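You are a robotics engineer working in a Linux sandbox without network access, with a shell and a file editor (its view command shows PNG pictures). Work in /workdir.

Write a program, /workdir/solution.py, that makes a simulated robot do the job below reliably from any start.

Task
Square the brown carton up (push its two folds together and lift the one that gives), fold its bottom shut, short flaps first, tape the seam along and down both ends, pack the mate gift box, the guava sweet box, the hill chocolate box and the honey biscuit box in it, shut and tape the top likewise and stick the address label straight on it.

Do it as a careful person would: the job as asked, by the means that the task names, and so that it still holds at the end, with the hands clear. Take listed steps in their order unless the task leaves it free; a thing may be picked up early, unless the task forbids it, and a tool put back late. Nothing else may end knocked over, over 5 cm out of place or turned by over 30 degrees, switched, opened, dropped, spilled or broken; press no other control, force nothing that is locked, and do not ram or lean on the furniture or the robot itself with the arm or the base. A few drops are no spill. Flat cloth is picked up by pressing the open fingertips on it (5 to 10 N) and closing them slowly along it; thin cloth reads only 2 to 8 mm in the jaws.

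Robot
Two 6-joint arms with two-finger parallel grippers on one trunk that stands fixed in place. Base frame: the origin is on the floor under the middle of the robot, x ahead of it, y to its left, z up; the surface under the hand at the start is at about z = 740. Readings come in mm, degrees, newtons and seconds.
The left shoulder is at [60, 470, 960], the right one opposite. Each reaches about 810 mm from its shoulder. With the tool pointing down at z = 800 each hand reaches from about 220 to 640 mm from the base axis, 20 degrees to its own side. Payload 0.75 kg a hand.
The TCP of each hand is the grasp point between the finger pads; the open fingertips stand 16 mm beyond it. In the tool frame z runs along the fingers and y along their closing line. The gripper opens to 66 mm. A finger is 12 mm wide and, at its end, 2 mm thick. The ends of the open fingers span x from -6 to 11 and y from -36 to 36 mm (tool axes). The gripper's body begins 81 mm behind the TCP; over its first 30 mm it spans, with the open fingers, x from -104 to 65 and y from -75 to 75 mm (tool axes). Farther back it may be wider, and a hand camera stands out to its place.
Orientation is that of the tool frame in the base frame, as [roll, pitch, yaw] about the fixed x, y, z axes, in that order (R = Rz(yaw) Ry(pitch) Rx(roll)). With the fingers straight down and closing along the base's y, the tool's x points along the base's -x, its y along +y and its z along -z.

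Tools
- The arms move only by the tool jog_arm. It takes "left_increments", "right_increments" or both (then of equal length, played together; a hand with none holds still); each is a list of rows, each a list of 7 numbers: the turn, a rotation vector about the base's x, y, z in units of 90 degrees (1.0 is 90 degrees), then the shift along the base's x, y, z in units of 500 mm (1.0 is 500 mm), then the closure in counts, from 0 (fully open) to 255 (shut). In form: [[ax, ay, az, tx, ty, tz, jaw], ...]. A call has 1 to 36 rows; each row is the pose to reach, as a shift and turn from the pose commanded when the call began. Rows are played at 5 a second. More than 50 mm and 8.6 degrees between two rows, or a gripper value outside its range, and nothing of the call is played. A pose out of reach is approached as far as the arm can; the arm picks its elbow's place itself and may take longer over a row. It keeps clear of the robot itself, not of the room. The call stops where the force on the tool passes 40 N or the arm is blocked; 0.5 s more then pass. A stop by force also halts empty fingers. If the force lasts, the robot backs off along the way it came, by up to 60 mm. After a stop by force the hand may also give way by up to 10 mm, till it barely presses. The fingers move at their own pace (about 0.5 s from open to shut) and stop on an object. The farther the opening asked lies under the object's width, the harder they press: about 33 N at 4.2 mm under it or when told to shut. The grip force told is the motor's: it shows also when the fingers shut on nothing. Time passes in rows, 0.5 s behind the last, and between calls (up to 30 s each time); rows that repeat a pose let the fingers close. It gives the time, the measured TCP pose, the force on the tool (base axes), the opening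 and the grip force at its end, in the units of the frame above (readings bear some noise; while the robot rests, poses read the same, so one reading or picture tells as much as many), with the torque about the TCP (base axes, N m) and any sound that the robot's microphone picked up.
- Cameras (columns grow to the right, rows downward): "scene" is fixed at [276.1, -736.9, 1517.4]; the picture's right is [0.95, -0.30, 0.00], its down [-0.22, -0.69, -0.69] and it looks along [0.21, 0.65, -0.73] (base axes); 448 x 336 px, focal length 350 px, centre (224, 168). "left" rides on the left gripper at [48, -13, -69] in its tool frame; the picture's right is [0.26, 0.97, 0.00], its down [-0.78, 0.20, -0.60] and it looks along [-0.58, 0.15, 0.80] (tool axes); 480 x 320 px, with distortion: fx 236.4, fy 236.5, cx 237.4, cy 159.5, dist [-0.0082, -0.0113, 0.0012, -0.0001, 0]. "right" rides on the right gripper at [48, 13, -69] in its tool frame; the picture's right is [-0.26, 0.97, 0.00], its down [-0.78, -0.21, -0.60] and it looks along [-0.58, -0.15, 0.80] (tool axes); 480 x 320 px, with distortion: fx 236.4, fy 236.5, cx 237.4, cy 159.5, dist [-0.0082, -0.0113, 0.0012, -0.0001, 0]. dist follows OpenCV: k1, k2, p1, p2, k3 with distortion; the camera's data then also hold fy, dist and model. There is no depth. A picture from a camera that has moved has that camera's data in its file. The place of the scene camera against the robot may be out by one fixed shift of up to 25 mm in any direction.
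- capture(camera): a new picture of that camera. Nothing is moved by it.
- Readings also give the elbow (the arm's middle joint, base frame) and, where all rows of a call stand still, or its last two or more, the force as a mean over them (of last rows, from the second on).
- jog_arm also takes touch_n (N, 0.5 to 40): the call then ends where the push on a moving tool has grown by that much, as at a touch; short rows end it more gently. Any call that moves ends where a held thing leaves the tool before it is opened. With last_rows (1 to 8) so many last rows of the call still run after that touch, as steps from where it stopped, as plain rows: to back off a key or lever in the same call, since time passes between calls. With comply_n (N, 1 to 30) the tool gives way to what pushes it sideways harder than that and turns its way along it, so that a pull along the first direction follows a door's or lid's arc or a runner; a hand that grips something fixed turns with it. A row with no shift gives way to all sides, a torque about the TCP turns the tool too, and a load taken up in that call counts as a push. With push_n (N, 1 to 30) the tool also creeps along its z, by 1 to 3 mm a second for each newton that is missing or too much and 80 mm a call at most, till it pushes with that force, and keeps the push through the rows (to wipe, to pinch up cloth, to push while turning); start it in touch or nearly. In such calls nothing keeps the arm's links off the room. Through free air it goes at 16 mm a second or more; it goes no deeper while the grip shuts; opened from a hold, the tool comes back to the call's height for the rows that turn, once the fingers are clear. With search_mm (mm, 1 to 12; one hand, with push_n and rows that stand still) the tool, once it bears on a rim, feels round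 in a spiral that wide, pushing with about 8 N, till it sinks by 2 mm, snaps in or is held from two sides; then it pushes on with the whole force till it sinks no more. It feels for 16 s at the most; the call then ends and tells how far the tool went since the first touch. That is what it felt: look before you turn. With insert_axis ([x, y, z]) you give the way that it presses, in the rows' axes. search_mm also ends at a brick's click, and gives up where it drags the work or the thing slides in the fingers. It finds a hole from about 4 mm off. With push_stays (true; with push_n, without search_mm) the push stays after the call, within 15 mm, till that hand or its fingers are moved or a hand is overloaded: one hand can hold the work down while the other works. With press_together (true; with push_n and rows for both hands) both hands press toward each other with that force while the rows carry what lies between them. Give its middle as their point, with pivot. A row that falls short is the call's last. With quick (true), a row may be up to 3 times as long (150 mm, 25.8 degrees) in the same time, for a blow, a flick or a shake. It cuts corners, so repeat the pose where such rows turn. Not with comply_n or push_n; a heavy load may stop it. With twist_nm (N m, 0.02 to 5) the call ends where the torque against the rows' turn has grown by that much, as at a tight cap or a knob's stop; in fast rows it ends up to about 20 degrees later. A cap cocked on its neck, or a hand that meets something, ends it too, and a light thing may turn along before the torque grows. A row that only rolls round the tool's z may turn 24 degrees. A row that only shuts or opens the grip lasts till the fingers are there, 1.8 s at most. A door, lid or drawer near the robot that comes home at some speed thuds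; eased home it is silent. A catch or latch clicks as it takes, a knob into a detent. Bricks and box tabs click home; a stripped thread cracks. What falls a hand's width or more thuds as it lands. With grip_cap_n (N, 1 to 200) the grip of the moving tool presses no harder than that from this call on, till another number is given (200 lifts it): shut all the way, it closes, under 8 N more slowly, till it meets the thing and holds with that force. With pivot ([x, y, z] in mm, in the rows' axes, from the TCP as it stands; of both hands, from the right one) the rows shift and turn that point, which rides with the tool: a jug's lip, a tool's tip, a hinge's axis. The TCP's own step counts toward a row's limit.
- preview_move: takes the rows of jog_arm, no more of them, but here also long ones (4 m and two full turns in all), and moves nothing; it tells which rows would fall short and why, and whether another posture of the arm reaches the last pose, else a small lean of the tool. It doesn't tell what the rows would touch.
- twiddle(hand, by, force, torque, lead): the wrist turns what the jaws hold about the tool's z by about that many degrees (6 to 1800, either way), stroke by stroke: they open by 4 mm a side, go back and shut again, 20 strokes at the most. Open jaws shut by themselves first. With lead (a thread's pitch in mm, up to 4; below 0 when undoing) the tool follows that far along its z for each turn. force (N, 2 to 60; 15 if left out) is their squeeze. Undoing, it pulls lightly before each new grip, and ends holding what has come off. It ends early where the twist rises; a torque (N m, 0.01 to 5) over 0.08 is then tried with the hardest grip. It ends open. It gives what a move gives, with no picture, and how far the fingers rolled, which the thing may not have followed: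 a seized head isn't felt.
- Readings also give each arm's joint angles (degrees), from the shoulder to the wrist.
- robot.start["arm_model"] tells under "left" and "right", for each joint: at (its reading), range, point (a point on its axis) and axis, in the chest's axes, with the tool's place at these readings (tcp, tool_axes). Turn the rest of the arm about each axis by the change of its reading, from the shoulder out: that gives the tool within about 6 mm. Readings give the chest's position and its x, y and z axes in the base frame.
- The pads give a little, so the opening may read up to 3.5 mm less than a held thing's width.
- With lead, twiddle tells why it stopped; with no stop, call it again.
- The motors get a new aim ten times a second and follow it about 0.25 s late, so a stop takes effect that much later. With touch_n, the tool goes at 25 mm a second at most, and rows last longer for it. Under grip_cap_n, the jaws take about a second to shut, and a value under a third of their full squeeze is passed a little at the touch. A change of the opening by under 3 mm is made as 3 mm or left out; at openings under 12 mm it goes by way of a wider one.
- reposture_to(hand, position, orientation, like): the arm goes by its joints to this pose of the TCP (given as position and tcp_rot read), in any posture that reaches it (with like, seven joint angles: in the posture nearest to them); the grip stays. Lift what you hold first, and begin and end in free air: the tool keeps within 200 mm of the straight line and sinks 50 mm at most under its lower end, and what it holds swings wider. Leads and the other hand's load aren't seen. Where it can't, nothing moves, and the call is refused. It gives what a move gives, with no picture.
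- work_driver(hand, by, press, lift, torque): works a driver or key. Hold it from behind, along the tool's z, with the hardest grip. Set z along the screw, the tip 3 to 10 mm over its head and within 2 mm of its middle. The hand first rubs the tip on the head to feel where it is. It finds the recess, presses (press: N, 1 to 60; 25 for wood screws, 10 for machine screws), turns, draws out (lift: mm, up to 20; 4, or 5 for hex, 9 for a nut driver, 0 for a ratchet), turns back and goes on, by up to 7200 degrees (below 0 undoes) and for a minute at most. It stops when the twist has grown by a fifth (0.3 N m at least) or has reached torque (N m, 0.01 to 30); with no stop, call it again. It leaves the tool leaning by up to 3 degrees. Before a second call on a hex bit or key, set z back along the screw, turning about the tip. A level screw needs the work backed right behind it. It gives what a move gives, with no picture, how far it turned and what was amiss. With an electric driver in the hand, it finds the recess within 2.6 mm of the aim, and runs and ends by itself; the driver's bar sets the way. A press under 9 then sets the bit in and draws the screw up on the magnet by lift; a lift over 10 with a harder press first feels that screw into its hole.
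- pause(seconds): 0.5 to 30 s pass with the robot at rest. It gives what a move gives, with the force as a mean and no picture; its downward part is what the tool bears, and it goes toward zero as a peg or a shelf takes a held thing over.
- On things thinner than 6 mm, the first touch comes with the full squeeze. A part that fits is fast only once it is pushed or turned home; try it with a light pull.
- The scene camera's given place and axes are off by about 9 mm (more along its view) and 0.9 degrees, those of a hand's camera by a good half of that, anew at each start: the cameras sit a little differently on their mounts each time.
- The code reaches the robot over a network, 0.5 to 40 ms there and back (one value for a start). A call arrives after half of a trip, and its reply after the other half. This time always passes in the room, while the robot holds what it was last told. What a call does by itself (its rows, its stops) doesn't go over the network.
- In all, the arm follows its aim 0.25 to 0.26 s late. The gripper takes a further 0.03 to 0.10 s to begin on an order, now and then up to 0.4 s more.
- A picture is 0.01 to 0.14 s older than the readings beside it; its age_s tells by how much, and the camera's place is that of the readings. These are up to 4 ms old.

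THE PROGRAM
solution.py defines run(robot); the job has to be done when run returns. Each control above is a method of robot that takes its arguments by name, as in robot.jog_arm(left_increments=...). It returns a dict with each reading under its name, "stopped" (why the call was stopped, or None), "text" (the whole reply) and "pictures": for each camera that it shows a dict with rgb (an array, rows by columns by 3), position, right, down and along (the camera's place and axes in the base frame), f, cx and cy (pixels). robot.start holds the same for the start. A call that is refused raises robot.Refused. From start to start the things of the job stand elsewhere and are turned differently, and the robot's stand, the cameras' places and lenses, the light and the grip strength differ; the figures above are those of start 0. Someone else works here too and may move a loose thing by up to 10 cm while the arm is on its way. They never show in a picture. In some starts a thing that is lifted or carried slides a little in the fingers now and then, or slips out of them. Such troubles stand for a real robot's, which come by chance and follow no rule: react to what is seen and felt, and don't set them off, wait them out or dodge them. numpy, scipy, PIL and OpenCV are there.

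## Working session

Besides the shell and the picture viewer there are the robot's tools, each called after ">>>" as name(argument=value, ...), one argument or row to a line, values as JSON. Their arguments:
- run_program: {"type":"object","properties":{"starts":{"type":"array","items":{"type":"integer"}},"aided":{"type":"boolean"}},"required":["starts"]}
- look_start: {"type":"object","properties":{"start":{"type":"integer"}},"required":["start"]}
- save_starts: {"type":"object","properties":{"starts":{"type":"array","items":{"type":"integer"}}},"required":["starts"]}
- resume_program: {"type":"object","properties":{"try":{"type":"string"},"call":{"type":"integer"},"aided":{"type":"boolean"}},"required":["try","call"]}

Start 0 reads:
time_s: 0.0
left_position: [330.1, 126.6, 1030.0]
left_tcp_rot: [179.1, -0.8, 179.8]
left_force: [1.0, -0.2, -1.1]
left_moment: [-0.02, 0.0, 0.01]
left_grip_width: 66.0
left_finger_force: 0.1
left_joint angles: [51.8, 16.3, 0.0, 74.0, 0.1, 90.9, 51.5]
left_elbow: [147.1, 358.9, 1230.9]
right_position: [269.2, -104.8, 1063.7]
right_tcp_rot: [-179.0, -0.6, -179.7]
right_force: [0.4, 0.6, 0.9]
right_moment: [0.01, -0.02, -0.01]
right_grip_width: 66.0
right_finger_force: 0.1
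right_joint angles: [60.2, 13.1, 0.0, 72.1, 0.0, 96.0, 59.8]
right_elbow: [123.2, -360.0, 1239.0]
chest position: [-0.1, -0.1, 960.0]
chest axes: [[1.0, 0.0, 0.0], [0.0, 1.0, 0.0], [0.0, 0.0, 1.0]]
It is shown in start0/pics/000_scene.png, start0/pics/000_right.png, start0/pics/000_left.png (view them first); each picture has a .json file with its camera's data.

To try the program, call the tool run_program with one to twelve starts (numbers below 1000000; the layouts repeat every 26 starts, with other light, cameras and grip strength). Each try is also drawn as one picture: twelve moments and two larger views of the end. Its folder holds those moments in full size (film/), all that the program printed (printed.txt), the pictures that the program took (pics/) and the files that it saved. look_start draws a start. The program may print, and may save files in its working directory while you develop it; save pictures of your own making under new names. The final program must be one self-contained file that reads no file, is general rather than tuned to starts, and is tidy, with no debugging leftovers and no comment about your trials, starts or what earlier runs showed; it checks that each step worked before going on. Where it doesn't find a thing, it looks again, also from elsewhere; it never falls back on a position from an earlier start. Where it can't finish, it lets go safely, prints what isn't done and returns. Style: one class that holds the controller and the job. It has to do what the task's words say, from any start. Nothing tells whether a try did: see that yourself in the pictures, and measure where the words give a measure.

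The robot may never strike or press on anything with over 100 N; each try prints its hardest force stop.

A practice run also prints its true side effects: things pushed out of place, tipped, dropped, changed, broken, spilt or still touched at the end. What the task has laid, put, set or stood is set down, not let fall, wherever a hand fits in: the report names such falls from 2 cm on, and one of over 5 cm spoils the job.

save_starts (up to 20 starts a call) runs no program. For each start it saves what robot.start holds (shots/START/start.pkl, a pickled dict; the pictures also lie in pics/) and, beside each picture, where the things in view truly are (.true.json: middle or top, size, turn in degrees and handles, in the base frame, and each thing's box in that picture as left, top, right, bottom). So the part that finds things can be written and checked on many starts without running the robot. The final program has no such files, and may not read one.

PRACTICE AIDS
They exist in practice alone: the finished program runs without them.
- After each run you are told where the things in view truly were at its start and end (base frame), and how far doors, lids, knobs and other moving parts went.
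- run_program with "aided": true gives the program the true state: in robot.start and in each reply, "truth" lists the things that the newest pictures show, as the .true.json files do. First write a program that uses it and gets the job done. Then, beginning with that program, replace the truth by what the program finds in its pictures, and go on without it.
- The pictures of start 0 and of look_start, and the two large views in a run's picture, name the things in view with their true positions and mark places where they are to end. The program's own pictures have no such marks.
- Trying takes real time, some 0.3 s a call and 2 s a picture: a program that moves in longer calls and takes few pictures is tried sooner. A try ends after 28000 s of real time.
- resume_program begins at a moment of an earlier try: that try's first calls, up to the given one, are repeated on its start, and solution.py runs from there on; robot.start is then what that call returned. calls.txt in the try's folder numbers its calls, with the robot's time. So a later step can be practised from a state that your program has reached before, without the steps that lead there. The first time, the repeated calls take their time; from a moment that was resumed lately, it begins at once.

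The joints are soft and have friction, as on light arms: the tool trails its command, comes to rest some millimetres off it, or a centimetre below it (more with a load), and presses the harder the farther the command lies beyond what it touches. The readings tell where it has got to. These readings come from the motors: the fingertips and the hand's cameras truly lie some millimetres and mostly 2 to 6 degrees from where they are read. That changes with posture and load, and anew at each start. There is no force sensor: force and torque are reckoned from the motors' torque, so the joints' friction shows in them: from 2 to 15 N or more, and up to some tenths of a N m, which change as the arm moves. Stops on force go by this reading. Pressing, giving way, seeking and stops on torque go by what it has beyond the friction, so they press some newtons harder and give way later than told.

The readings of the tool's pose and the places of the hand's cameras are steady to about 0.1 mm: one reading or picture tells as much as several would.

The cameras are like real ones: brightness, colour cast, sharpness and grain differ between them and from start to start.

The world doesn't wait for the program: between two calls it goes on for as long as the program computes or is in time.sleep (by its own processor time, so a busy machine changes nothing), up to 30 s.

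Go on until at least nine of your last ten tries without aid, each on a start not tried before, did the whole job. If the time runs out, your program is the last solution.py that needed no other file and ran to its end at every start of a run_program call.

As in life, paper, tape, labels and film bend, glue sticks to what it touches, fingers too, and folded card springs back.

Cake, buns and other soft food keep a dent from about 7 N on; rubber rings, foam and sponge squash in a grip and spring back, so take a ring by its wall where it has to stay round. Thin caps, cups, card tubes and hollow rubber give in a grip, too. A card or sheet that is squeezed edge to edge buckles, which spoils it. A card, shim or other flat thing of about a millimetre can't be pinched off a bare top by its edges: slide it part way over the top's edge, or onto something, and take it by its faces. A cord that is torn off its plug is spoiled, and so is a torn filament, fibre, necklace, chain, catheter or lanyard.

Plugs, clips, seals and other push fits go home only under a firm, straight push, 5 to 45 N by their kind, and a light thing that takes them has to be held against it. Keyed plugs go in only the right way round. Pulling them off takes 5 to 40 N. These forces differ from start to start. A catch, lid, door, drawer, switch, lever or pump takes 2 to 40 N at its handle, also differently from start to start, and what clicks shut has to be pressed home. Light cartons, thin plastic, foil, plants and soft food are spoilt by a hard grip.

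```bash
cd /workdir; ls -laR . | head -60; nproc; free -g; python3 --version
```

```text
.:
total 16
drwxr-xr-x  4 agent agent 4096 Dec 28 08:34 .
drwxr-xr-x 22 root  root  4096 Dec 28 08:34 ..
drwxr-xr-x  2 agent agent 4096 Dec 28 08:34 pics
drwxr-xr-x  3 agent agent 4096 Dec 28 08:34 start0

./pics:
total 8
drwxr-xr-x 2 agent agent 4096 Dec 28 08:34 .
drwxr-xr-x 4 agent agent 4096 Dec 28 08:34 ..

./start0:
total 12
drwxr-xr-x 3 agent agent 4096 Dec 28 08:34 .
drwxr-xr-x 4 agent agent 4096 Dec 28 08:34 ..
drwxr-xr-x 2 agent agent 4096 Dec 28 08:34 pics

./start0/pics:
total 740
drwxr-xr-x 2 agent agent   4096 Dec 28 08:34 .
drwxr-xr-x 3 agent agent   4096 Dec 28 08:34 ..
-rw-r--r-- 1 agent agent    276 Jan  1  1970 000_left.json
-rw-r--r-- 1 agent agent 232650 Jan  1  1970 000_left.png
-rw-r--r-- 1 agent agent    276 Jan  1  1970 000_right.json
-rw-r--r-- 1 agent agent 254739 Jan  1  1970 000_right.png
-rw-r--r-- 1 agent agent    196 Jan  1  1970 000_scene.json
-rw-r--r-- 1 agent agent 243440 Jan  1  1970 000_scene.png
2
               total        used        free      shared  buff/cache   available
Mem:               3           0           3           0           0           3
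Swap:              0           0           0
Python 3.13.15
```

View /workdir/start0/pics/000_scene.png

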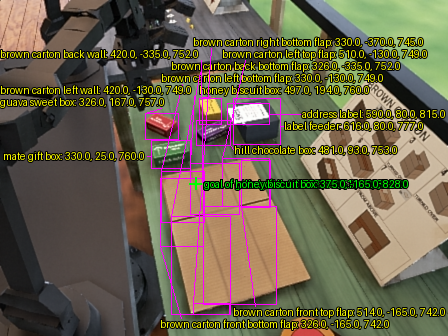

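View /workdir/start0/pics/000_right.png

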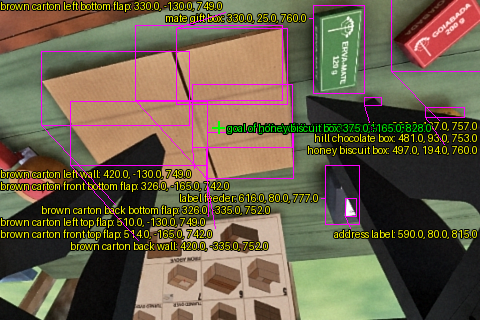

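View /workdir/start0/pics/000_left.png

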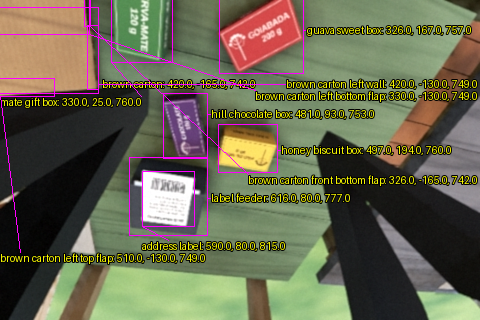

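>>> save_starts(
  starts=[0,1,2,3,4,5,6,7,8,9,10,11,12],
)

```text
shots/0: start.pkl, pics/000_scene.true.json, pics/000_right.true.json, pics/000_left.true.json
shots/1: start.pkl, pics/000_scene.true.json, pics/000_right.true.json, pics/000_left.true.json
shots/2: start.pkl, pics/000_scene.true.json, pics/000_right.true.json, pics/000_left.true.json
shots/3: start.pkl, pics/000_scene.true.json, pics/000_right.true.json, pics/000_left.true.json
shots/4: start.pkl, pics/000_scene.true.json, pics/000_right.true.json, pics/000_left.true.json
shots/5: start.pkl, pics/000_scene.true.json, pics/000_right.true.json, pics/000_left.true.json
shots/6: start.pkl, pics/000_scene.true.json, pics/000_right.true.json, pics/000_left.true.json
shots/7: start.pkl, pics/000_scene.true.json, pics/000_right.true.json, pics/000_left.true.json
shots/8: start.pkl, pics/000_scene.true.json, pics/000_right.true.json, pics/000_left.true.json
shots/9: start.pkl, pics/000_scene.true.json, pics/000_right.true.json, pics/000_left.true.json
shots/10: start.pkl, pics/000_scene.true.json, pics/000_right.true.json, pics/000_left.true.json
shots/11: start.pkl, pics/000_scene.true.json, pics/000_right.true.json, pics/000_left.true.json
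shots/12: start.pkl, pics/000_scene.true.json, pics/000_right.true.json, pics/000_left.true.json
```

```bash
cd /workdir; cat start0/pics/*.json; ls -R shots | head -40
```

```text
{"position": [283.5, 113.0, 1099.6], "right": [-0.2506, 0.9679, 0.0199], "down": [0.7849, 0.1911, 0.5895], "along": [0.5667, 0.1632, -0.8076], "f": 236.4, "cx": 237.4, "cy": 159.5, "fy": 236.5, "dist": [-0.0082, -0.0113, 0.0012, -0.0001, 0], "model": "radial", "age_s": 0.028}{"position": [222.7, -90.7, 1133.6], "right": [0.252, 0.9675, -0.0192], "down": [0.7828, -0.1922, 0.5918], "along": [0.569, -0.1642, -0.8058], "f": 236.4, "cx": 237.4, "cy": 159.5, "fy": 236.5, "dist": [-0.0082, -0.0113, 0.0012, -0.0001, 0], "model": "radial", "age_s": 0.022}{"position": [276.1, -736.9, 1517.4], "right": [0.9525, -0.3045, 0.0], "down": [-0.2212, -0.692, -0.6872], "along": [0.2092, 0.6545, -0.7265], "f": 349.6, "cx": 224.0, "cy": 168.0, "age_s": 0.078}shots:
0
1
10
11
12
2
3
4
5
6
7
8
9

shots/0:
pics
start.pkl

shots/0/pics:
000_left.json
000_left.png
000_left.true.json
000_right.json
000_right.png
000_right.true.json
000_scene.json
000_scene.png
000_scene.true.json

shots/1:
pics
start.pkl

shots/1/pics:
000_left.json
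000_left.png
000_left.true.json
000_right.json
000_right.png
```

```bash
cd /workdir; cat shots/0/pics/000_scene.true.json; echo; cat shots/0/pics/000_right.true.json; echo; python3 -c "
import pickle
d=pickle.load(open('shots/0/start.pkl','rb'))
for k,v in d.items():
    if k!='pictures': print(k, ':', v)
print(d['pictures'].keys())
print({k:v for k,v in d['pictures']['left'].items() if k!='rgb'})
"; pip list 2>/dev/null
```

```text
{"time_s": 0.0, "things": [{"name": "brown carton", "centre": [420.0, -165.0, 742.0], "size": [240.0, 101.0, 4.0], "yaw": -90.0, "tilt": 0, "foot_top_z": [740.0, 743.0]}, {"name": "mate gift box", "centre": [330.0, 25.0, 760.0], "size": [105.0, 55.0, 40.0], "yaw": 0.0, "tilt": 0, "foot_top_z": [740.0, 780.0], "box": [151, 140, 190, 168]}, {"name": "brown carton inside", "top": [375.0, -165.0, 828.0], "size": [228.0, 158.0], "yaw": -90.0}, {"name": "guava sweet box", "centre": [326.0, 167.0, 757.0], "size": [90.0, 54.0, 34.0], "yaw": 131.0, "tilt": 0, "foot_top_z": [740.0, 774.0], "box": [145, 113, 178, 139]}, {"name": "hill chocolate box", "centre": [481.0, 93.0, 753.0], "size": [100.0, 48.0, 26.0], "yaw": -162.0, "tilt": 0, "foot_top_z": [740.0, 766.0], "box": [196, 120, 230, 145]}, {"name": "honey biscuit box", "centre": [497.0, 194.0, 760.0], "size": [85.0, 55.0, 40.0], "yaw": -89.0, "tilt": 0, "foot_top_z": [740.0, 780.0], "box": [199, 98, 221, 124]}, {"name": "address label", "centre": [590.0, 80.0, 815.0], "size": [76.0, 114.0, 0.0], "yaw": -90.0, "tilt": 0, "foot_top_z": [814.0, 816.0], "box": [227, 103, 269, 124]}, {"name": "brown carton left bottom flap", "centre": [330.0, -130.0, 749.0], "handles": [[295.0, -157.0, 750.0]], "moves": "turns", "axis": [0.0, -1.0, 0.03], "pivot": [373.0, -130.0, 749.0], "now": 0.0, "shut_open": [90.0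, 0.0], "box": [161, 171, 204, 222]}, {"name": "brown carton front bottom flap", "centre": [326.0, -165.0, 742.0], "handles": [[291.0, -126.0, 742.0]], "moves": "turns", "axis": [0.0, 1.0, 0.0], "pivot": [369.0, -165.0, 742.0], "now": 0.0, "shut_open": [90.0, 0.0], "box": [160, 178, 203, 246]}, {"name": "brown carton left wall", "centre": [420.0, -130.0, 749.0], "moves": "turns", "axis": [-1.0, 0.0, 0.0], "pivot": [420.0, -215.0, 750.0], "now": 2.0, "shut_open": [90.0, 0.0], "box": [190, 163, 239, 214]}, {"name": "label feeder", "centre": [616.0, 80.0, 777.0], "size": [120.0, 118.0, 75.0], "yaw": -90.0, "tilt": 0, "foot_top_z": [740.0, 815.0], "box": [233, 98, 280, 144]}, {"name": "brown carton back bottom flap", "centre": [326.0, -335.0, 752.0], "handles": [[291.0, -374.0, 752.0]], "moves": "turns", "axis": [0.0, -1.0, 0.0], "pivot": [369.0, -335.0, 752.0], "now": 0.0, "shut_open": [90.0, 0.0], "box": [171, 216, 230, 314]}, {"name": "brown carton left top flap", "centre": [510.0, -130.0, 749.0], "handles": [[545.0, -130.0, 749.0]], "moves": "turns", "axis": [0.0, 1.0, -0.03], "pivot": [467.0, -130.0, 749.0], "now": 0.0, "shut_open": [90.0, 0.0], "box": [222, 158, 269, 206]}, {"name": "brown carton front top flap", "centre": [514.0, -165.0, 742.0], "handles": [[549.0, -165.0, 742.0]], "moves": "turns", "axis": [0.0, -1.0, 0.0], "pivot": [471.0, -165.0, 742.0], "now": 0.0, "shut_open": [90.0, 0.0], "box": [241, 160, 270, 207]}, {"name": "brown carton back wall", "centre": [420.0, -335.0, 752.0], "moves": "turns", "axis": [-1.0, 0.0, 0.0], "pivot": [420.0, -455.0, 750.0], "now": 178.0, "shut_open": [90.0, 0.0], "box": [203, 206, 276, 304]}, {"name": "brown carton right bottom flap", "centre": [330.0, -370.0, 745.0], "handles": [[295.0, -343.0, 744.0]], "moves": "turns", "axis":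 [0.0, 1.0, -0.03], "pivot": [373.0, -370.0, 745.0], "now": -0.0, "shut_open": [90.0, 0.0], "box": [193, 303, 229, 314]}]}
{"time_s": 0.0, "things": [{"name": "brown carton", "centre": [420.0, -165.0, 742.0], "size": [240.0, 101.0, 4.0], "yaw": -90.0, "tilt": 0, "foot_top_z": [740.0, 743.0]}, {"name": "mate gift box", "centre": [330.0, 25.0, 760.0], "size": [105.0, 55.0, 40.0], "yaw": 0.0, "tilt": 0, "foot_top_z": [740.0, 780.0], "box": [313, 5, 364, 93]}, {"name": "brown carton inside", "top": [375.0, -165.0, 828.0], "size": [228.0, 158.0], "yaw": -90.0}, {"name": "guava sweet box", "centre": [326.0, 167.0, 757.0], "size": [90.0, 54.0, 34.0], "yaw": 131.0, "tilt": 0, "foot_top_z": [740.0, 774.0], "box": [391, -9, 487, 71]}, {"name": "hill chocolate box", "centre": [481.0, 93.0, 753.0], "size": [100.0, 48.0, 26.0], "yaw": -162.0, "tilt": 0, "foot_top_z": [740.0, 766.0], "box": [364, 97, 381, 105]}, {"name": "honey biscuit box", "centre": [497.0, 194.0, 760.0], "size": [85.0, 55.0, 40.0], "yaw": -89.0, "tilt": 0, "foot_top_z": [740.0, 780.0], "box": [425, 107, 464, 117]}, {"name": "address label", "centre": [590.0, 80.0, 815.0], "size": [76.0, 114.0, 0.0], "yaw": -90.0, "tilt": 0, "foot_top_z": [814.0, 816.0], "box": [345, 198, 356, 216]}, {"name": "brown carton left bottom flap", "centre": [330.0, -130.0, 749.0], "handles": [[295.0, -157.0, 750.0]], "moves": "turns", "axis": [0.0, -1.0, 0.03], "pivot": [373.0, -130.0, 749.0], "now": 0.0, "shut_open": [90.0, 0.0], "box": [176, 28, 287, 104]}, {"name": "brown carton front bottom flap", "centre": [326.0, -165.0, 742.0], "handles": [[291.0, -126.0, 742.0]], "moves": "turns", "axis": [0.0, 1.0, 0.0], "pivot": [369.0, -165.0, 742.0], "now": 0.0, "shut_open": [90.0, 0.0], "box": [135, 25, 282, 100]}, {"name": "brown carton left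 wall", "centre": [420.0, -130.0, 749.0], "moves": "turns", "axis": [-1.0, 0.0, 0.0], "pivot": [420.0, -215.0, 750.0], "now": 2.0, "shut_open": [90.0, 0.0], "box": [192, 84, 292, 147]}, {"name": "label feeder", "centre": [616.0, 80.0, 777.0], "size": [120.0, 118.0, 75.0], "yaw": -90.0, "tilt": 0, "foot_top_z": [740.0, 815.0], "box": [325, 165, 359, 224]}, {"name": "brown carton back bottom flap", "centre": [326.0, -335.0, 752.0], "handles": [[291.0, -374.0, 752.0]], "moves": "turns", "axis": [0.0, -1.0, 0.0], "pivot": [369.0, -335.0, 752.0], "now": 0.0, "shut_open": [90.0, 0.0], "box": [41, 51, 189, 125]}, {"name": "brown carton left top flap", "centre": [510.0, -130.0, 749.0], "handles": [[545.0, -130.0, 749.0]], "moves": "turns", "axis": [0.0, 1.0, -0.03], "pivot": [467.0, -130.0, 749.0], "now": 0.0, "shut_open": [90.0, 0.0], "box": [207, 132, 293, 178]}, {"name": "brown carton front top flap", "centre": [514.0, -165.0, 742.0], "handles": [[549.0, -165.0, 742.0]], "moves": "turns", "axis": [0.0, -1.0, 0.0], "pivot": [471.0, -165.0, 742.0], "now": 0.0, "shut_open": [90.0, 0.0], "box": [206, 147, 293, 178]}, {"name": "brown carton back wall", "centre": [420.0, -335.0, 752.0], "moves": "turns", "axis": [-1.0, 0.0, 0.0], "pivot": [420.0, -455.0, 750.0], "now": 178.0, "shut_open": [90.0, 0.0], "box": [70, 101, 207, 165]}, {"name": "brown carton right bottom flap", "centre": [330.0, -370.0, 745.0], "handles": [[295.0, -343.0, 744.0]], "moves": "turns", "axis": [0.0, 1.0, -0.03], "pivot": [373.0, -370.0, 745.0], "now": -0.0, "shut_open": [90.0, 0.0]}]}
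stopped : None
text : time_s: 0.0
left_position: [330.1, 126.6, 1030.0]
left_tcp_rot: [179.1, -0.8, 179.8]
left_force: [1.0, -0.2, -1.1]
left_moment: [-0.02, 0.0, 0.01]
left_grip_width: 66.0
left_finger_force: 0.1
left_joint angles: [51.8, 16.3, 0.0, 74.0, 0.1, 90.9, 51.5]
left_elbow: [147.1, 358.9, 1230.9]
right_position: [269.2, -104.8, 1063.7]
right_tcp_rot: [-179.0, -0.6, -179.7]
right_force: [0.4, 0.6, 0.9]
right_moment: [0.01, -0.02, -0.01]
right_grip_width: 66.0
right_finger_force: 0.1
right_joint angles: [60.2, 13.1, 0.0, 72.1, 0.0, 96.0, 59.8]
right_elbow: [123.2, -360.0, 1239.0]
chest position: [-0.1, -0.1, 960.0]
chest axes: [[1.0, 0.0, 0.0], [0.0, 1.0, 0.0], [0.0, 0.0, 1.0]]
time_s : 0.0
left_position : [330.1, 126.6, 1030.0]
left_tcp_rot : [179.1, -0.8, 179.8]
left_force : [1.0, -0.2, -1.1]
left_moment : [-0.02, 0.0, 0.01]
left_grip_width : 66.0
left_finger_force : 0.1
left_joint angles : [51.8, 16.3, 0.0, 74.0, 0.1, 90.9, 51.5]
left_elbow : [147.1, 358.9, 1230.9]
right_position : [269.2, -104.8, 1063.7]
right_tcp_rot : [-179.0, -0.6, -179.7]
right_force : [0.4, 0.6, 0.9]
right_moment : [0.01, -0.02, -0.01]
right_grip_width : 66.0
right_finger_force : 0.1
right_joint angles : [60.2, 13.1, 0.0, 72.1, 0.0, 96.0, 59.8]
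right_elbow : [123.2, -360.0, 1239.0]
chest position : [-0.1, -0.1, 960.0]
chest axes : [[1.0, 0.0, 0.0], [0.0, 1.0, 0.0], [0.0, 0.0, 1.0]]
arm_model : {'left': {'at': [51.81, 16.29, 0.0, 74.0, 0.06, 90.94, 51.51], 'range': [[-175.0, 175.0], [-104.0, 70.0], [0.0, 0.0], [2.0, 178.0], [-175.0, 175.0], [-105.0, 126.0], [-175.0, 175.0]], 'point': [[60.0, 470.0, -48.0], [60.0, 470.0, 0.0], [60.0, 470.0, 0.0], [147.4, 358.9, 271.2], [271.0, 201.7, 270.2], [332.8, 123.1, 269.7], [331.4, 124.8, 165.0]], 'axis': [[0.0, 0.0, -1.0], [0.786, 0.6182, 0.0], [0.0, 0.0, 0.0], [0.786, 0.6182, 0.0], [-0.6182, 0.786, 0.0052], [0.786, 0.6182, -0.001], [0.0141, -0.0163, 0.9998]], 'slides': [False, False, False, False, False, False, False], 'tcp': [330.1, 126.4, 70.0], 'tool_axes': [[-0.9999, 0.0043, 0.0134], [0.0046, 0.9999, 0.0163], [-0.0133, 0.0163, -0.9998]]}, 'right': {'at': [60.18, 13.15, 0.0, 72.1, 0.05, 95.95, 59.85], 'range': [[-175.0, 175.0], [-104.0, 70.0], [0.0, 0.0], [2.0, 178.0], [-175.0, 175.0], [-105.0, 126.0], [-175.0, 175.0]], 'point': [[60.0, -470.0, -48.1], [60.0, -470.0, 0.0], [60.0, -470.0, 0.0], [122.8, -360.5, 278.6], [221.9, -187.6, 295.1], [271.5, -101.1, 303.4], [270.3, -103.0, 198.7]], 'axis': [[0.0, 0.0, 1.0], [-0.8676, 0.4973, 0.0], [0.0, 0.0, 0.0], [-0.8676, 0.4973, 0.0], [0.4956, 0.8646, 0.0828], [-0.8676, 0.4973, 0.0008], [-0.0111, -0.0178, -0.9998]], 'slides': [False, False, False, False, False, False, False], 'tcp': [269.3, -104.7, 103.7], 'tool_axes': [[-0.9999, -0.0049, 0.0104], [-0.0051, 0.9998, -0.0178], [-0.0103, -0.0178, -0.9998]]}}
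dict_keys(['scene', 'right', 'left'])
{'position': array([ 283.5,  113. , 1099.6]), 'right': array([-0.2506,  0.9679,  0.0199]), 'down': array([0.7849, 0.1911, 0.5895]), 'along': array([ 0.5667,  0.1632, -0.8076]), 'f': 236.4, 'cx': 237.4, 'cy': 159.5, 'fy': 236.5, 'dist': array([-0.0082, -0.0113,  0.0012, -0.0001,  0.    ]), 'model': 'radial', 'age_s': 0.028}
```

>>> save_starts(
  starts=[13,14,15,16,17,18,19,20,21,22,23,24,25],
)

```text
shots/13: start.pkl, pics/000_scene.true.json, pics/000_right.true.json, pics/000_left.true.json
shots/14: start.pkl, pics/000_scene.true.json, pics/000_right.true.json, pics/000_left.true.json
shots/15: start.pkl, pics/000_scene.true.json, pics/000_right.true.json, pics/000_left.true.json
shots/16: start.pkl, pics/000_scene.true.json, pics/000_right.true.json, pics/000_left.true.json
shots/17: start.pkl, pics/000_scene.true.json, pics/000_right.true.json, pics/000_left.true.json
shots/18: start.pkl, pics/000_scene.true.json, pics/000_right.true.json, pics/000_left.true.json
shots/19: start.pkl, pics/000_scene.true.json, pics/000_right.true.json, pics/000_left.true.json
shots/20: start.pkl, pics/000_scene.true.json, pics/000_right.true.json, pics/000_left.true.json
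shots/21: start.pkl, pics/000_scene.true.json, pics/000_right.true.json, pics/000_left.true.json
shots/22: start.pkl, pics/000_scene.true.json, pics/000_right.true.json, pics/000_left.true.json
shots/23: start.pkl, pics/000_scene.true.json, pics/000_right.true.json, pics/000_left.true.json
shots/24: start.pkl, pics/000_scene.true.json, pics/000_right.true.json, pics/000_left.true.json
shots/25: start.pkl, pics/000_scene.true.json, pics/000_right.true.json, pics/000_left.true.json
```

```bash
cd /workdir; mkdir -p view; cat > mont.py <<'EOF'
import sys, cv2, numpy as np
def mont(files, out, cols=3, scale=1.0, labels=None):
    ims=[cv2.imread(f) for f in files]
    ims=[cv2.resize(i,None,fx=scale,fy=scale,interpolation=cv2.INTER_CUBIC) for i in ims]
    h=max(i.shape[0] for i in ims); w=max(i.shape[1] for i in ims)
    rows=(len(ims)+cols-1)//cols
    M=np.zeros((rows*h,cols*w,3),np.uint8)
    for k,i in enumerate(ims):
        r,c=divmod(k,cols)
        M[r*h:r*h+i.shape[0],c*w:c*w+i.shape[1]]=i
        lab=labels[k] if labels else files[k].split('/')[-1][:-4]
        cv2.putText(M,str(lab),(c*w+3,r*h+14),cv2.FONT_HERSHEY_SIMPLEX,0.5,(0,255,255),1)
    cv2.imwrite(out,M)
if __name__=='__main__':
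    mont(sys.argv[4:],sys.argv[1],int(sys.argv[2]),float(sys.argv[3]))
EOF
python3 -c "
from mont import *
mont(['shots/0/pics/000_scene.png'],'view/a.png',1,3)
mont(['shots/%d/pics/000_scene.png'%i for i in range(12)],'view/b.png',4,1,list(range(12)))
mont(['shots/%d/pics/000_scene.png'%i for i in range(12,26)],'view/c.png',4,1,list(range(12,26)))
"
```

```text
(no output)
```

View /workdir/view/a.png

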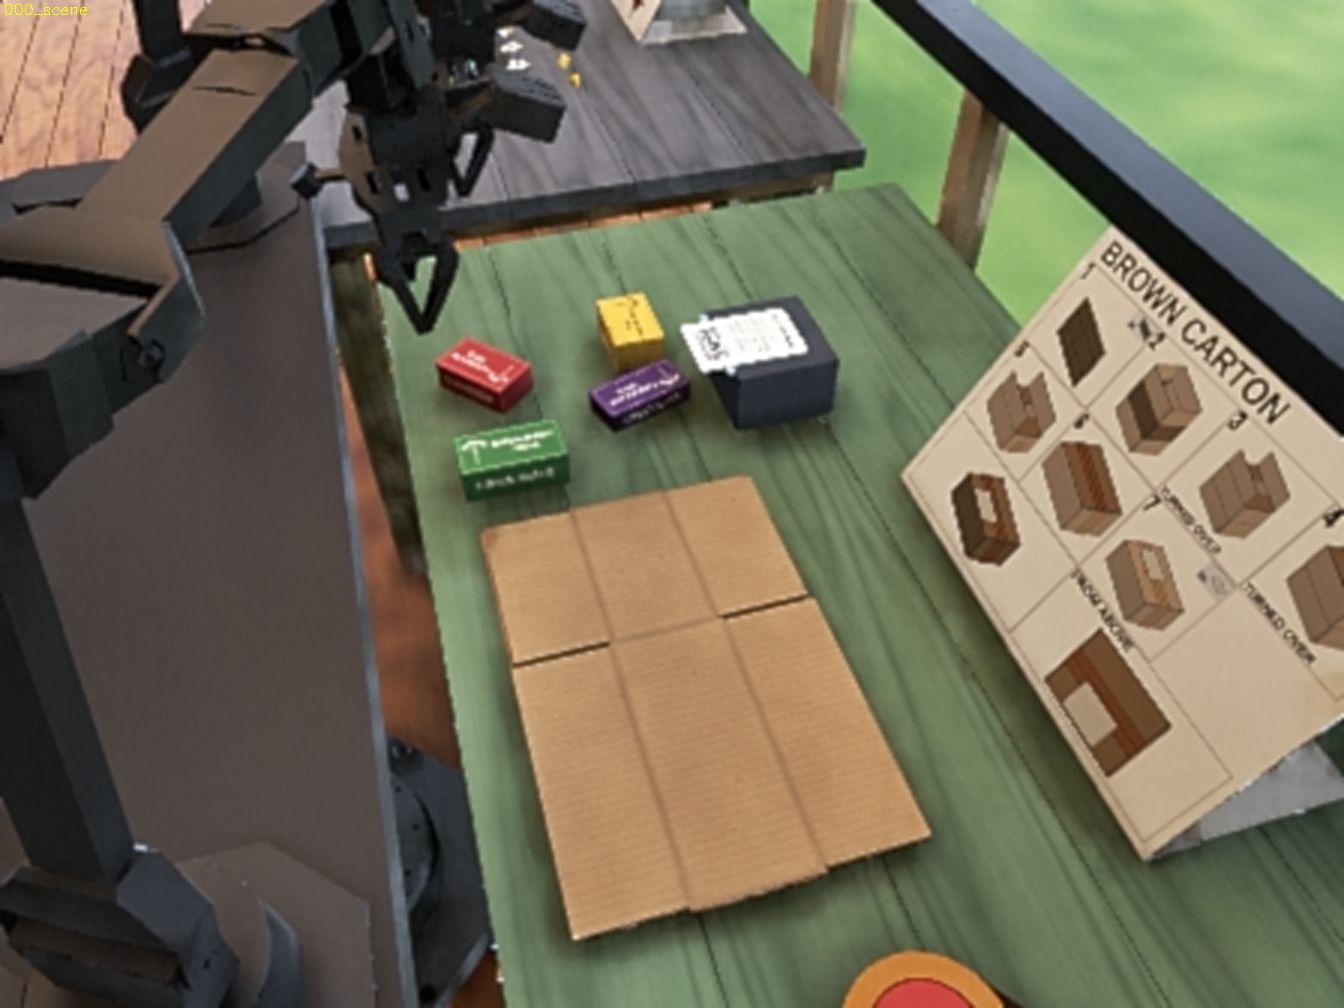

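View /workdir/view/b.png

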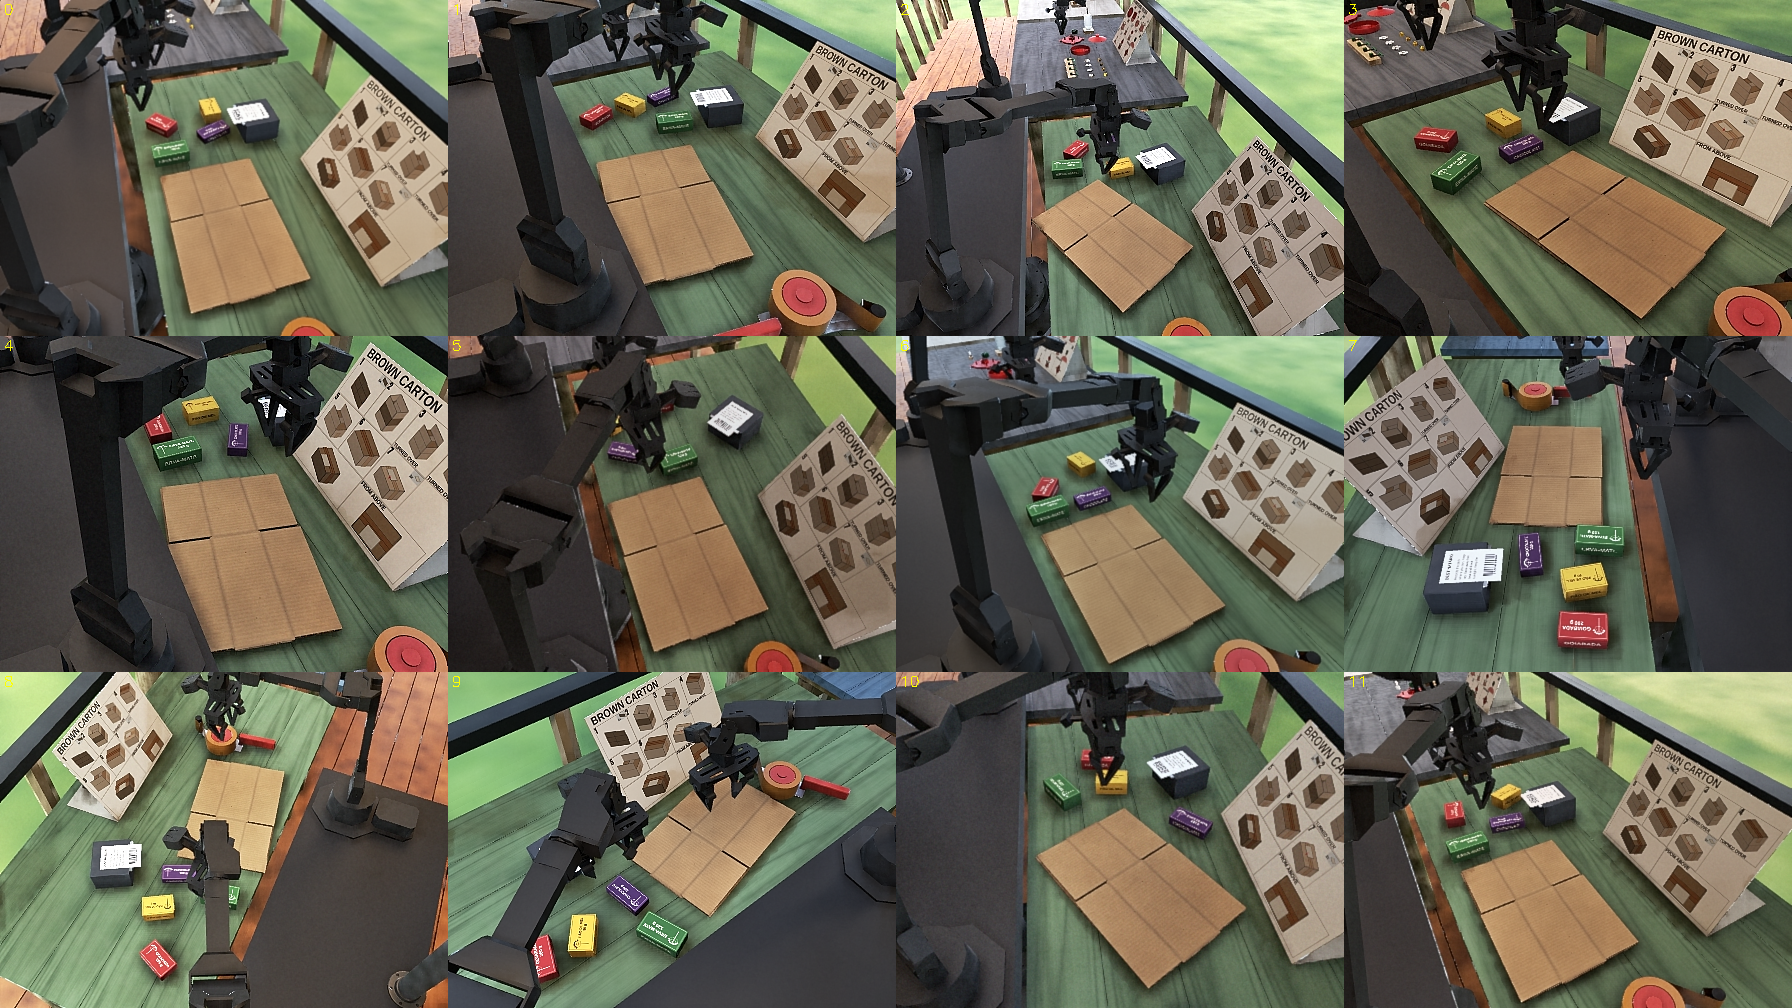

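View /workdir/view/c.png

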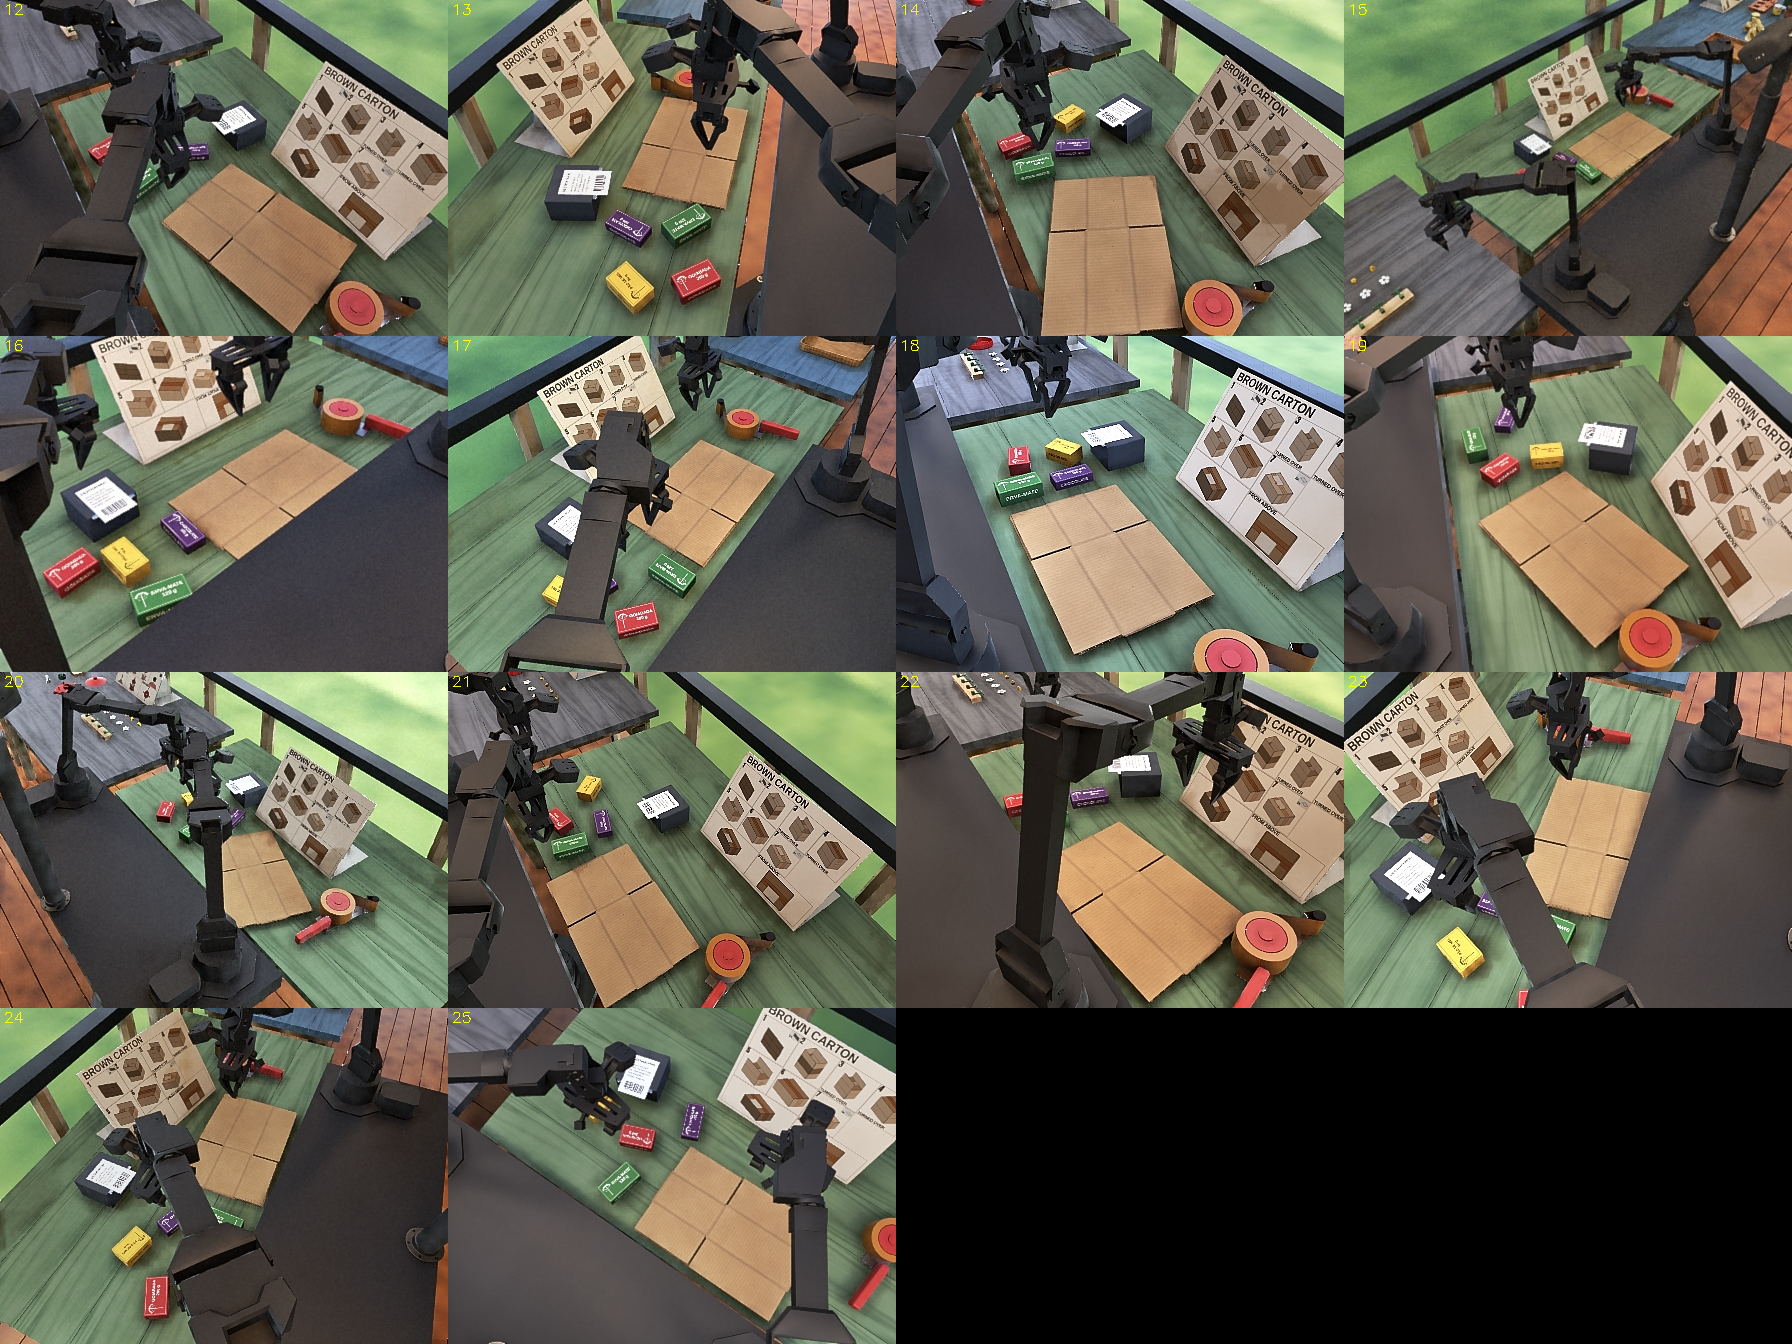

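```bash
cd /workdir; cat > tr.py <<'EOF'
import json,glob,pickle
names=set()
T={}
for s in range(26):
    T[s]={}
    for c in ['scene','left','right']:
        for t in json.load(open(f'shots/{s}/pics/000_{c}.true.json'))['things']:
            T[s][t['name']]=t; names.add(t['name'])
if __name__=='__main__':
    print(sorted(names))
    for s in range(26):
        d=pickle.load(open(f'shots/{s}/start.pkl','rb'))
        def f(n):
            t=T[s].get(n)
            if not t: return '-'
            return '%d,%d,%d/%d'%(*t['centre'],t['yaw'])
        print(s,'|',f('brown carton'),'|',f('tape gun'),'|',f('label feeder'),'|',f('address label'),'|',f('mate gift box'),f('guava sweet box'),f('hill chocolate box'),f('honey biscuit box'),'| sh',d['arm_model']['left']['point'][1],d['arm_model']['right']['point'][1],d['chest position'])
EOF
python3 tr.py
```

```text
['address label', 'brown carton', 'brown carton back bottom flap', 'brown carton back top flap', 'brown carton back wall', 'brown carton front bottom flap', 'brown carton front top flap', 'brown carton inside', 'brown carton left bottom flap', 'brown carton left top flap', 'brown carton left wall', 'brown carton right bottom flap', 'brown carton right top flap', 'brown carton right wall', 'green perch', 'guava sweet box', 'hill chocolate box', 'honey biscuit box', 'label feeder', 'leaflet', 'mate gift box', 'perch rack', 'red tape gun']
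0 | 420,-165,742/-90 | - | 616,80,777/-90 | 590,80,815/-90 | 330,25,760/0 326,167,757/131 481,93,753/-162 497,194,760/-89 | sh [60.0, 470.0, 0.0] [60.0, -470.0, 0.0] [-0.1, -0.1, 960.0]
1 | 329,-183,742/-99 | - | - | 603,21,815/-103 | 477,21,760/-14 274,159,757/28 513,188,753/13 391,173,760/-62 | sh [60.0, 470.0, 0.0] [60.0, -470.0, 0.0] [-0.2, 0.1, 960.0]
2 | - | - | 640,-33,777/-74 | 615,-40,815/-74 | 314,30,760/-4 356,133,757/-132 - 498,-6,760/7 | sh [60.0, 470.0, 0.0] [60.0, -470.0, 0.0] [-0.2, 0.1, 960.0]
3 | 476,-256,742/-83 | - | - | 623,-37,815/-88 | 324,-43,760/24 347,118,757/129 494,-44,753/0 519,78,760/-84 | sh [60.0, 470.0, 0.0] [60.0, -470.0, 0.0] [-0.1, -0.1, 959.9]
4 | 335,-196,742/-101 | - | - | 565,43,815/-102 | 294,30,760/0 277,142,757/-92 454,35,753/64 406,173,760/-2 | sh [60.0, 470.0, 0.0] [60.0, -470.0, 0.0] [-0.0, 0.0, 960.2]
5 | 379,-136,742/-87 | - | 663,125,777/-60 | 641,112,815/-60 | 461,54,760/5 477,296,757/-6 331,128,753/149 307,262,760/112 | sh [60.0, 470.0, 0.0] [60.0, -470.0, 0.0] [0.0, -0.1, 959.9]
6 | 370,-215,742/-90 | - | - | 540,30,815/-90 | 280,-25,760/0 307,71,757/-127 415,-25,753/0 456,152,760/101 | sh [60.0, 470.0, 0.0] [60.0, -470.0, 0.0] [-0.0, 0.1, 960.0]
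7 | 439,-205,742/-92 | - | - | 572,84,815/-86 | 318,-27,760/-4 358,186,757/-2 471,8,753/-81 355,84,760/12 | sh [60.0, 470.0, 0.0] [60.0, -470.0, 0.0] [0.2, 0.0, 959.9]
8 | 380,-300,742/-79 | - | - | 613,-59,815/-62 | 313,-84,760/12 387,151,757/157 454,-103,753/-156 456,20,760/30 | sh [60.0, 470.0, 0.0] [60.0, -470.0, 0.0] [0.1, 0.0, 960.1]
9 | 395,-171,742/-76 | - | 575,112,777/-85 | 549,110,815/-85 | 264,30,760/23 378,274,757/-16 397,36,753/12 369,173,760/-35 | sh [60.0, 470.0, 0.0] [60.0, -470.0, 0.0] [-0.1, 0.1, 960.0]
10 | 377,-176,742/-60 | - | 602,81,777/-71 | 577,72,815/-71 | 276,67,760/119 387,202,757/169 590,-94,753/-45 415,88,760/-10 | sh [60.0, 470.0, 0.0] [60.0, -470.0, 0.0] [0.0, -0.0, 960.0]
11 | 420,-115,742/-90 | - | - | 590,130,815/-90 | 330,75,760/0 341,250,757/-101 469,135,753/170 518,261,760/-157 | sh [60.0, 470.0, 0.0] [60.0, -470.0, 0.0] [-0.1, -0.1, 959.8]
12 | 496,-83,742/-73 | - | 681,161,777/-88 | 655,160,815/-88 | 337,122,760/16 299,292,757/13 510,159,753/-25 495,317,760/56 | sh [60.0, 470.0, 0.0] [60.0, -470.0, 0.0] [0.0, 0.0, 960.1]
13 | 417,-67,742/-90 | - | 638,121,777/-76 | 613,115,815/-76 | 360,134,760/50 309,264,757/-138 490,172,753/-16 434,314,760/-30 | sh [60.0, 470.0, 0.0] [60.0, -470.0, 0.0] [0.1, -0.0, 960.0]
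14 | 444,-158,742/-115 | - | 646,111,777/-74 | 621,104,815/-74 | 337,62,760/-10 323,180,757/4 464,93,753/-25 505,211,760/21 | sh [60.0, 470.0, 0.0] [60.0, -470.0, 0.0] [0.1, -0.1, 960.1]
15 | - | - | - | 630,72,815/-95 | 382,14,760/-8 - 514,15,753/5 433,121,760/-19 | sh [60.0, 470.0, 0.0] [60.0, -470.0, 0.0] [0.3, 0.1, 960.0]
16 | - | - | 516,180,777/-90 | 490,180,815/-90 | 247,227,760/-108 417,314,757/-87 356,89,753/175 365,225,760/0 | sh [60.0, 470.0, 0.0] [60.0, -470.0, 0.0] [-0.0, -0.2, 960.1]
17 | 370,-215,742/-90 | - | - | 540,30,815/-90 | 280,-25,760/0 278,112,757/-129 422,80,753/162 446,164,760/9 | sh [60.0, 470.0, 0.0] [60.0, -470.0, 0.0] [-0.2, 0.0, 959.9]
18 | 370,-165,742/-90 | - | 566,80,777/-90 | 540,80,815/-90 | 280,25,760/0 318,157,757/76 415,25,753/0 438,138,760/-57 | sh [60.0, 470.0, 0.0] [60.0, -470.0, 0.0] [0.2, 0.0, 959.9]
19 | 408,-221,742/-66 | - | 616,-40,777/-120 | 594,-27,815/-120 | 266,100,760/93 317,-18,757/32 373,202,753/66 446,-2,760/-9 | sh [60.0, 470.0, 0.0] [60.0, -470.0, 0.0] [-0.1, 0.0, 959.9]
20 | 426,-142,742/-112 | - | 655,132,777/-98 | 629,136,815/-98 | 349,78,760/10 326,238,757/-137 516,47,753/19 458,236,760/-9 | sh [60.0, 470.0, 0.0] [60.0, -470.0, 0.0] [0.1, 0.2, 959.9]
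21 | 349,-123,742/-89 | - | - | 623,36,815/-91 | 322,70,760/-12 327,191,757/104 450,109,753/-105 475,276,760/-139 | sh [60.0, 470.0, 0.0] [60.0, -470.0, 0.0] [0.1, 0.0, 960.0]
22 | 324,-202,742/-82 | - | - | 551,63,815/-118 | 280,26,760/-13 253,120,757/-9 419,56,753/-17 412,209,760/-40 | sh [60.0, 470.0, 0.0] [60.0, -470.0, 0.0] [-0.0, -0.0, 959.9]
23 | 286,-71,742/-85 | - | 639,110,777/-106 | 614,117,815/-106 | 299,113,760/177 255,266,757/22 423,95,753/-1 455,224,760/-26 | sh [60.0, 470.0, 0.0] [60.0, -470.0, 0.0] [0.0, 0.1, 960.0]
24 | 335,-102,742/-87 | - | 633,129,777/-91 | 607,130,815/-91 | 271,113,760/0 335,355,757/-62 397,147,753/-112 459,270,760/76 | sh [60.0, 470.0, 0.0] [60.0, -470.0, 0.0] [0.0, 0.0, 960.0]
25 | 339,-183,742/-90 | - | 564,155,777/-76 | 538,149,815/-76 | 279,32,760/-12 409,66,757/112 534,-31,753/22 425,213,760/172 | sh [60.0, 470.0, 0.0] [60.0, -470.0, 0.0] [-0.1, 0.1, 960.0]
```

```bash
cd /workdir; python3 -c "
from tr import T
import json
for s in range(26):
    for n in ['red tape gun','leaflet']:
        if n in T[s]: print(s, {k:v for k,v in T[s][n].items() if k!='box'})
for s in range(26):
    for n in ['brown carton right wall','brown carton right top flap','brown carton back top flap']:
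        if n in T[s] and s in (6,17,18,11,0,25): print(s, {k:v for k,v in T[s][n].items() if k!='box'})
print(set((tuple(T[s][n]['size']),n) for s in T for n in T[s] if 'size' in T[s][n]))
"
python3 -c "
from mont import *
mont(['shots/20/pics/000_scene.png','shots/21/pics/000_scene.png','shots/16/pics/000_scene.png','shots/18/pics/000_scene.png'],'view/a.png',2,2)
mont(['shots/%d/pics/000_right.png'%i for i in range(26)],'view/b.png',6,0.65,list(range(26)))
"
```

```text
7 {'name': 'leaflet', 'centre': [736.0, -223.0, 873.0], 'size': [420.0, 193.0, 265.0], 'yaw': -108.0, 'tilt': 0, 'foot_top_z': [740.0, 1005.0]}
8 {'name': 'red tape gun', 'centre': [520.0, -660.0, 769.0], 'size': [307.0, 125.0, 58.0], 'yaw': 8.0, 'tilt': 0, 'foot_top_z': [740.0, 798.0], 'handles': [[430.0, -690.0, 769.0]]}
17 {'name': 'leaflet', 'centre': [749.0, -350.0, 873.0], 'size': [420.0, 193.0, 265.0], 'yaw': -90.0, 'tilt': 0, 'foot_top_z': [740.0, 1005.0]}
22 {'name': 'red tape gun', 'centre': [439.0, -550.0, 769.0], 'size': [307.0, 125.0, 58.0], 'yaw': 19.0, 'tilt': 0, 'foot_top_z': [740.0, 798.0], 'handles': [[356.0, -597.0, 769.0]]}
22 {'name': 'leaflet', 'centre': [724.0, -285.0, 873.0], 'size': [420.0, 193.0, 265.0], 'yaw': -90.0, 'tilt': 0, 'foot_top_z': [740.0, 1005.0]}
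25 {'name': 'leaflet', 'centre': [721.0, -262.0, 873.0], 'size': [420.0, 193.0, 265.0], 'yaw': -92.0, 'tilt': 0, 'foot_top_z': [740.0, 1005.0]}
6 {'name': 'brown carton right wall', 'centre': [370.0, -420.0, 745.0], 'moves': 'turns', 'axis': [-1.0, 0.0, 0.0], 'pivot': [370.0, -335.0, 743.0], 'now': 2.0, 'shut_open': [90.0, 0.0]}
6 {'name': 'brown carton right top flap', 'centre': [460.0, -420.0, 745.0], 'handles': [[495.0, -420.0, 745.0]], 'moves': 'turns', 'axis': [0.0, -1.0, 0.03], 'pivot': [417.0, -420.0, 745.0], 'now': -0.0, 'shut_open': [90.0, 0.0]}
6 {'name': 'brown carton back top flap', 'centre': [464.0, -385.0, 752.0], 'handles': [[499.0, -385.0, 752.0]], 'moves': 'turns', 'axis': [0.0, 1.0, 0.0], 'pivot': [421.0, -385.0, 752.0], 'now': 0.0, 'shut_open': [90.0, 0.0]}
11 {'name': 'brown carton right wall', 'centre': [420.0, -320.0, 745.0], 'moves': 'turns', 'axis': [-1.0, 0.0, 0.0], 'pivot': [420.0, -235.0, 743.0], 'now': 2.0, 'shut_open': [90.0, 0.0]}
17 {'name': 'brown carton back top flap', 'centre': [464.0, -385.0, 752.0], 'handles': [[499.0, -385.0, 752.0]], 'moves': 'turns', 'axis': [0.0, 1.0, 0.0], 'pivot': [421.0, -385.0, 752.0], 'now': 0.0, 'shut_open': [90.0, 0.0]}
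25 {'name': 'brown carton back top flap', 'centre': [434.0, -352.0, 752.0], 'handles': [[469.0, -352.0, 752.0]], 'moves': 'turns', 'axis': [-0.01, 1.0, 0.0], 'pivot': [391.0, -352.0, 752.0], 'now': 0.0, 'shut_open': [90.0, 0.0]}
{((228.0, 158.0), 'brown carton inside'), ((420.0, 193.0, 265.0), 'leaflet'), ((240.0, 101.0, 4.0), 'brown carton'), ((42.0, 40.0, 26.0), 'green perch'), ((100.0, 48.0, 26.0), 'hill chocolate box'), ((90.0, 54.0, 34.0), 'guava sweet box'), ((76.0, 114.0, 0.0), 'address label'), ((307.0, 125.0, 58.0), 'red tape gun'), ((120.0, 118.0, 75.0), 'label feeder'), ((85.0, 55.0, 40.0), 'honey biscuit box'), ((105.0, 55.0, 40.0), 'mate gift box'), ((270.0, 40.0, 20.0), 'perch rack')}
```

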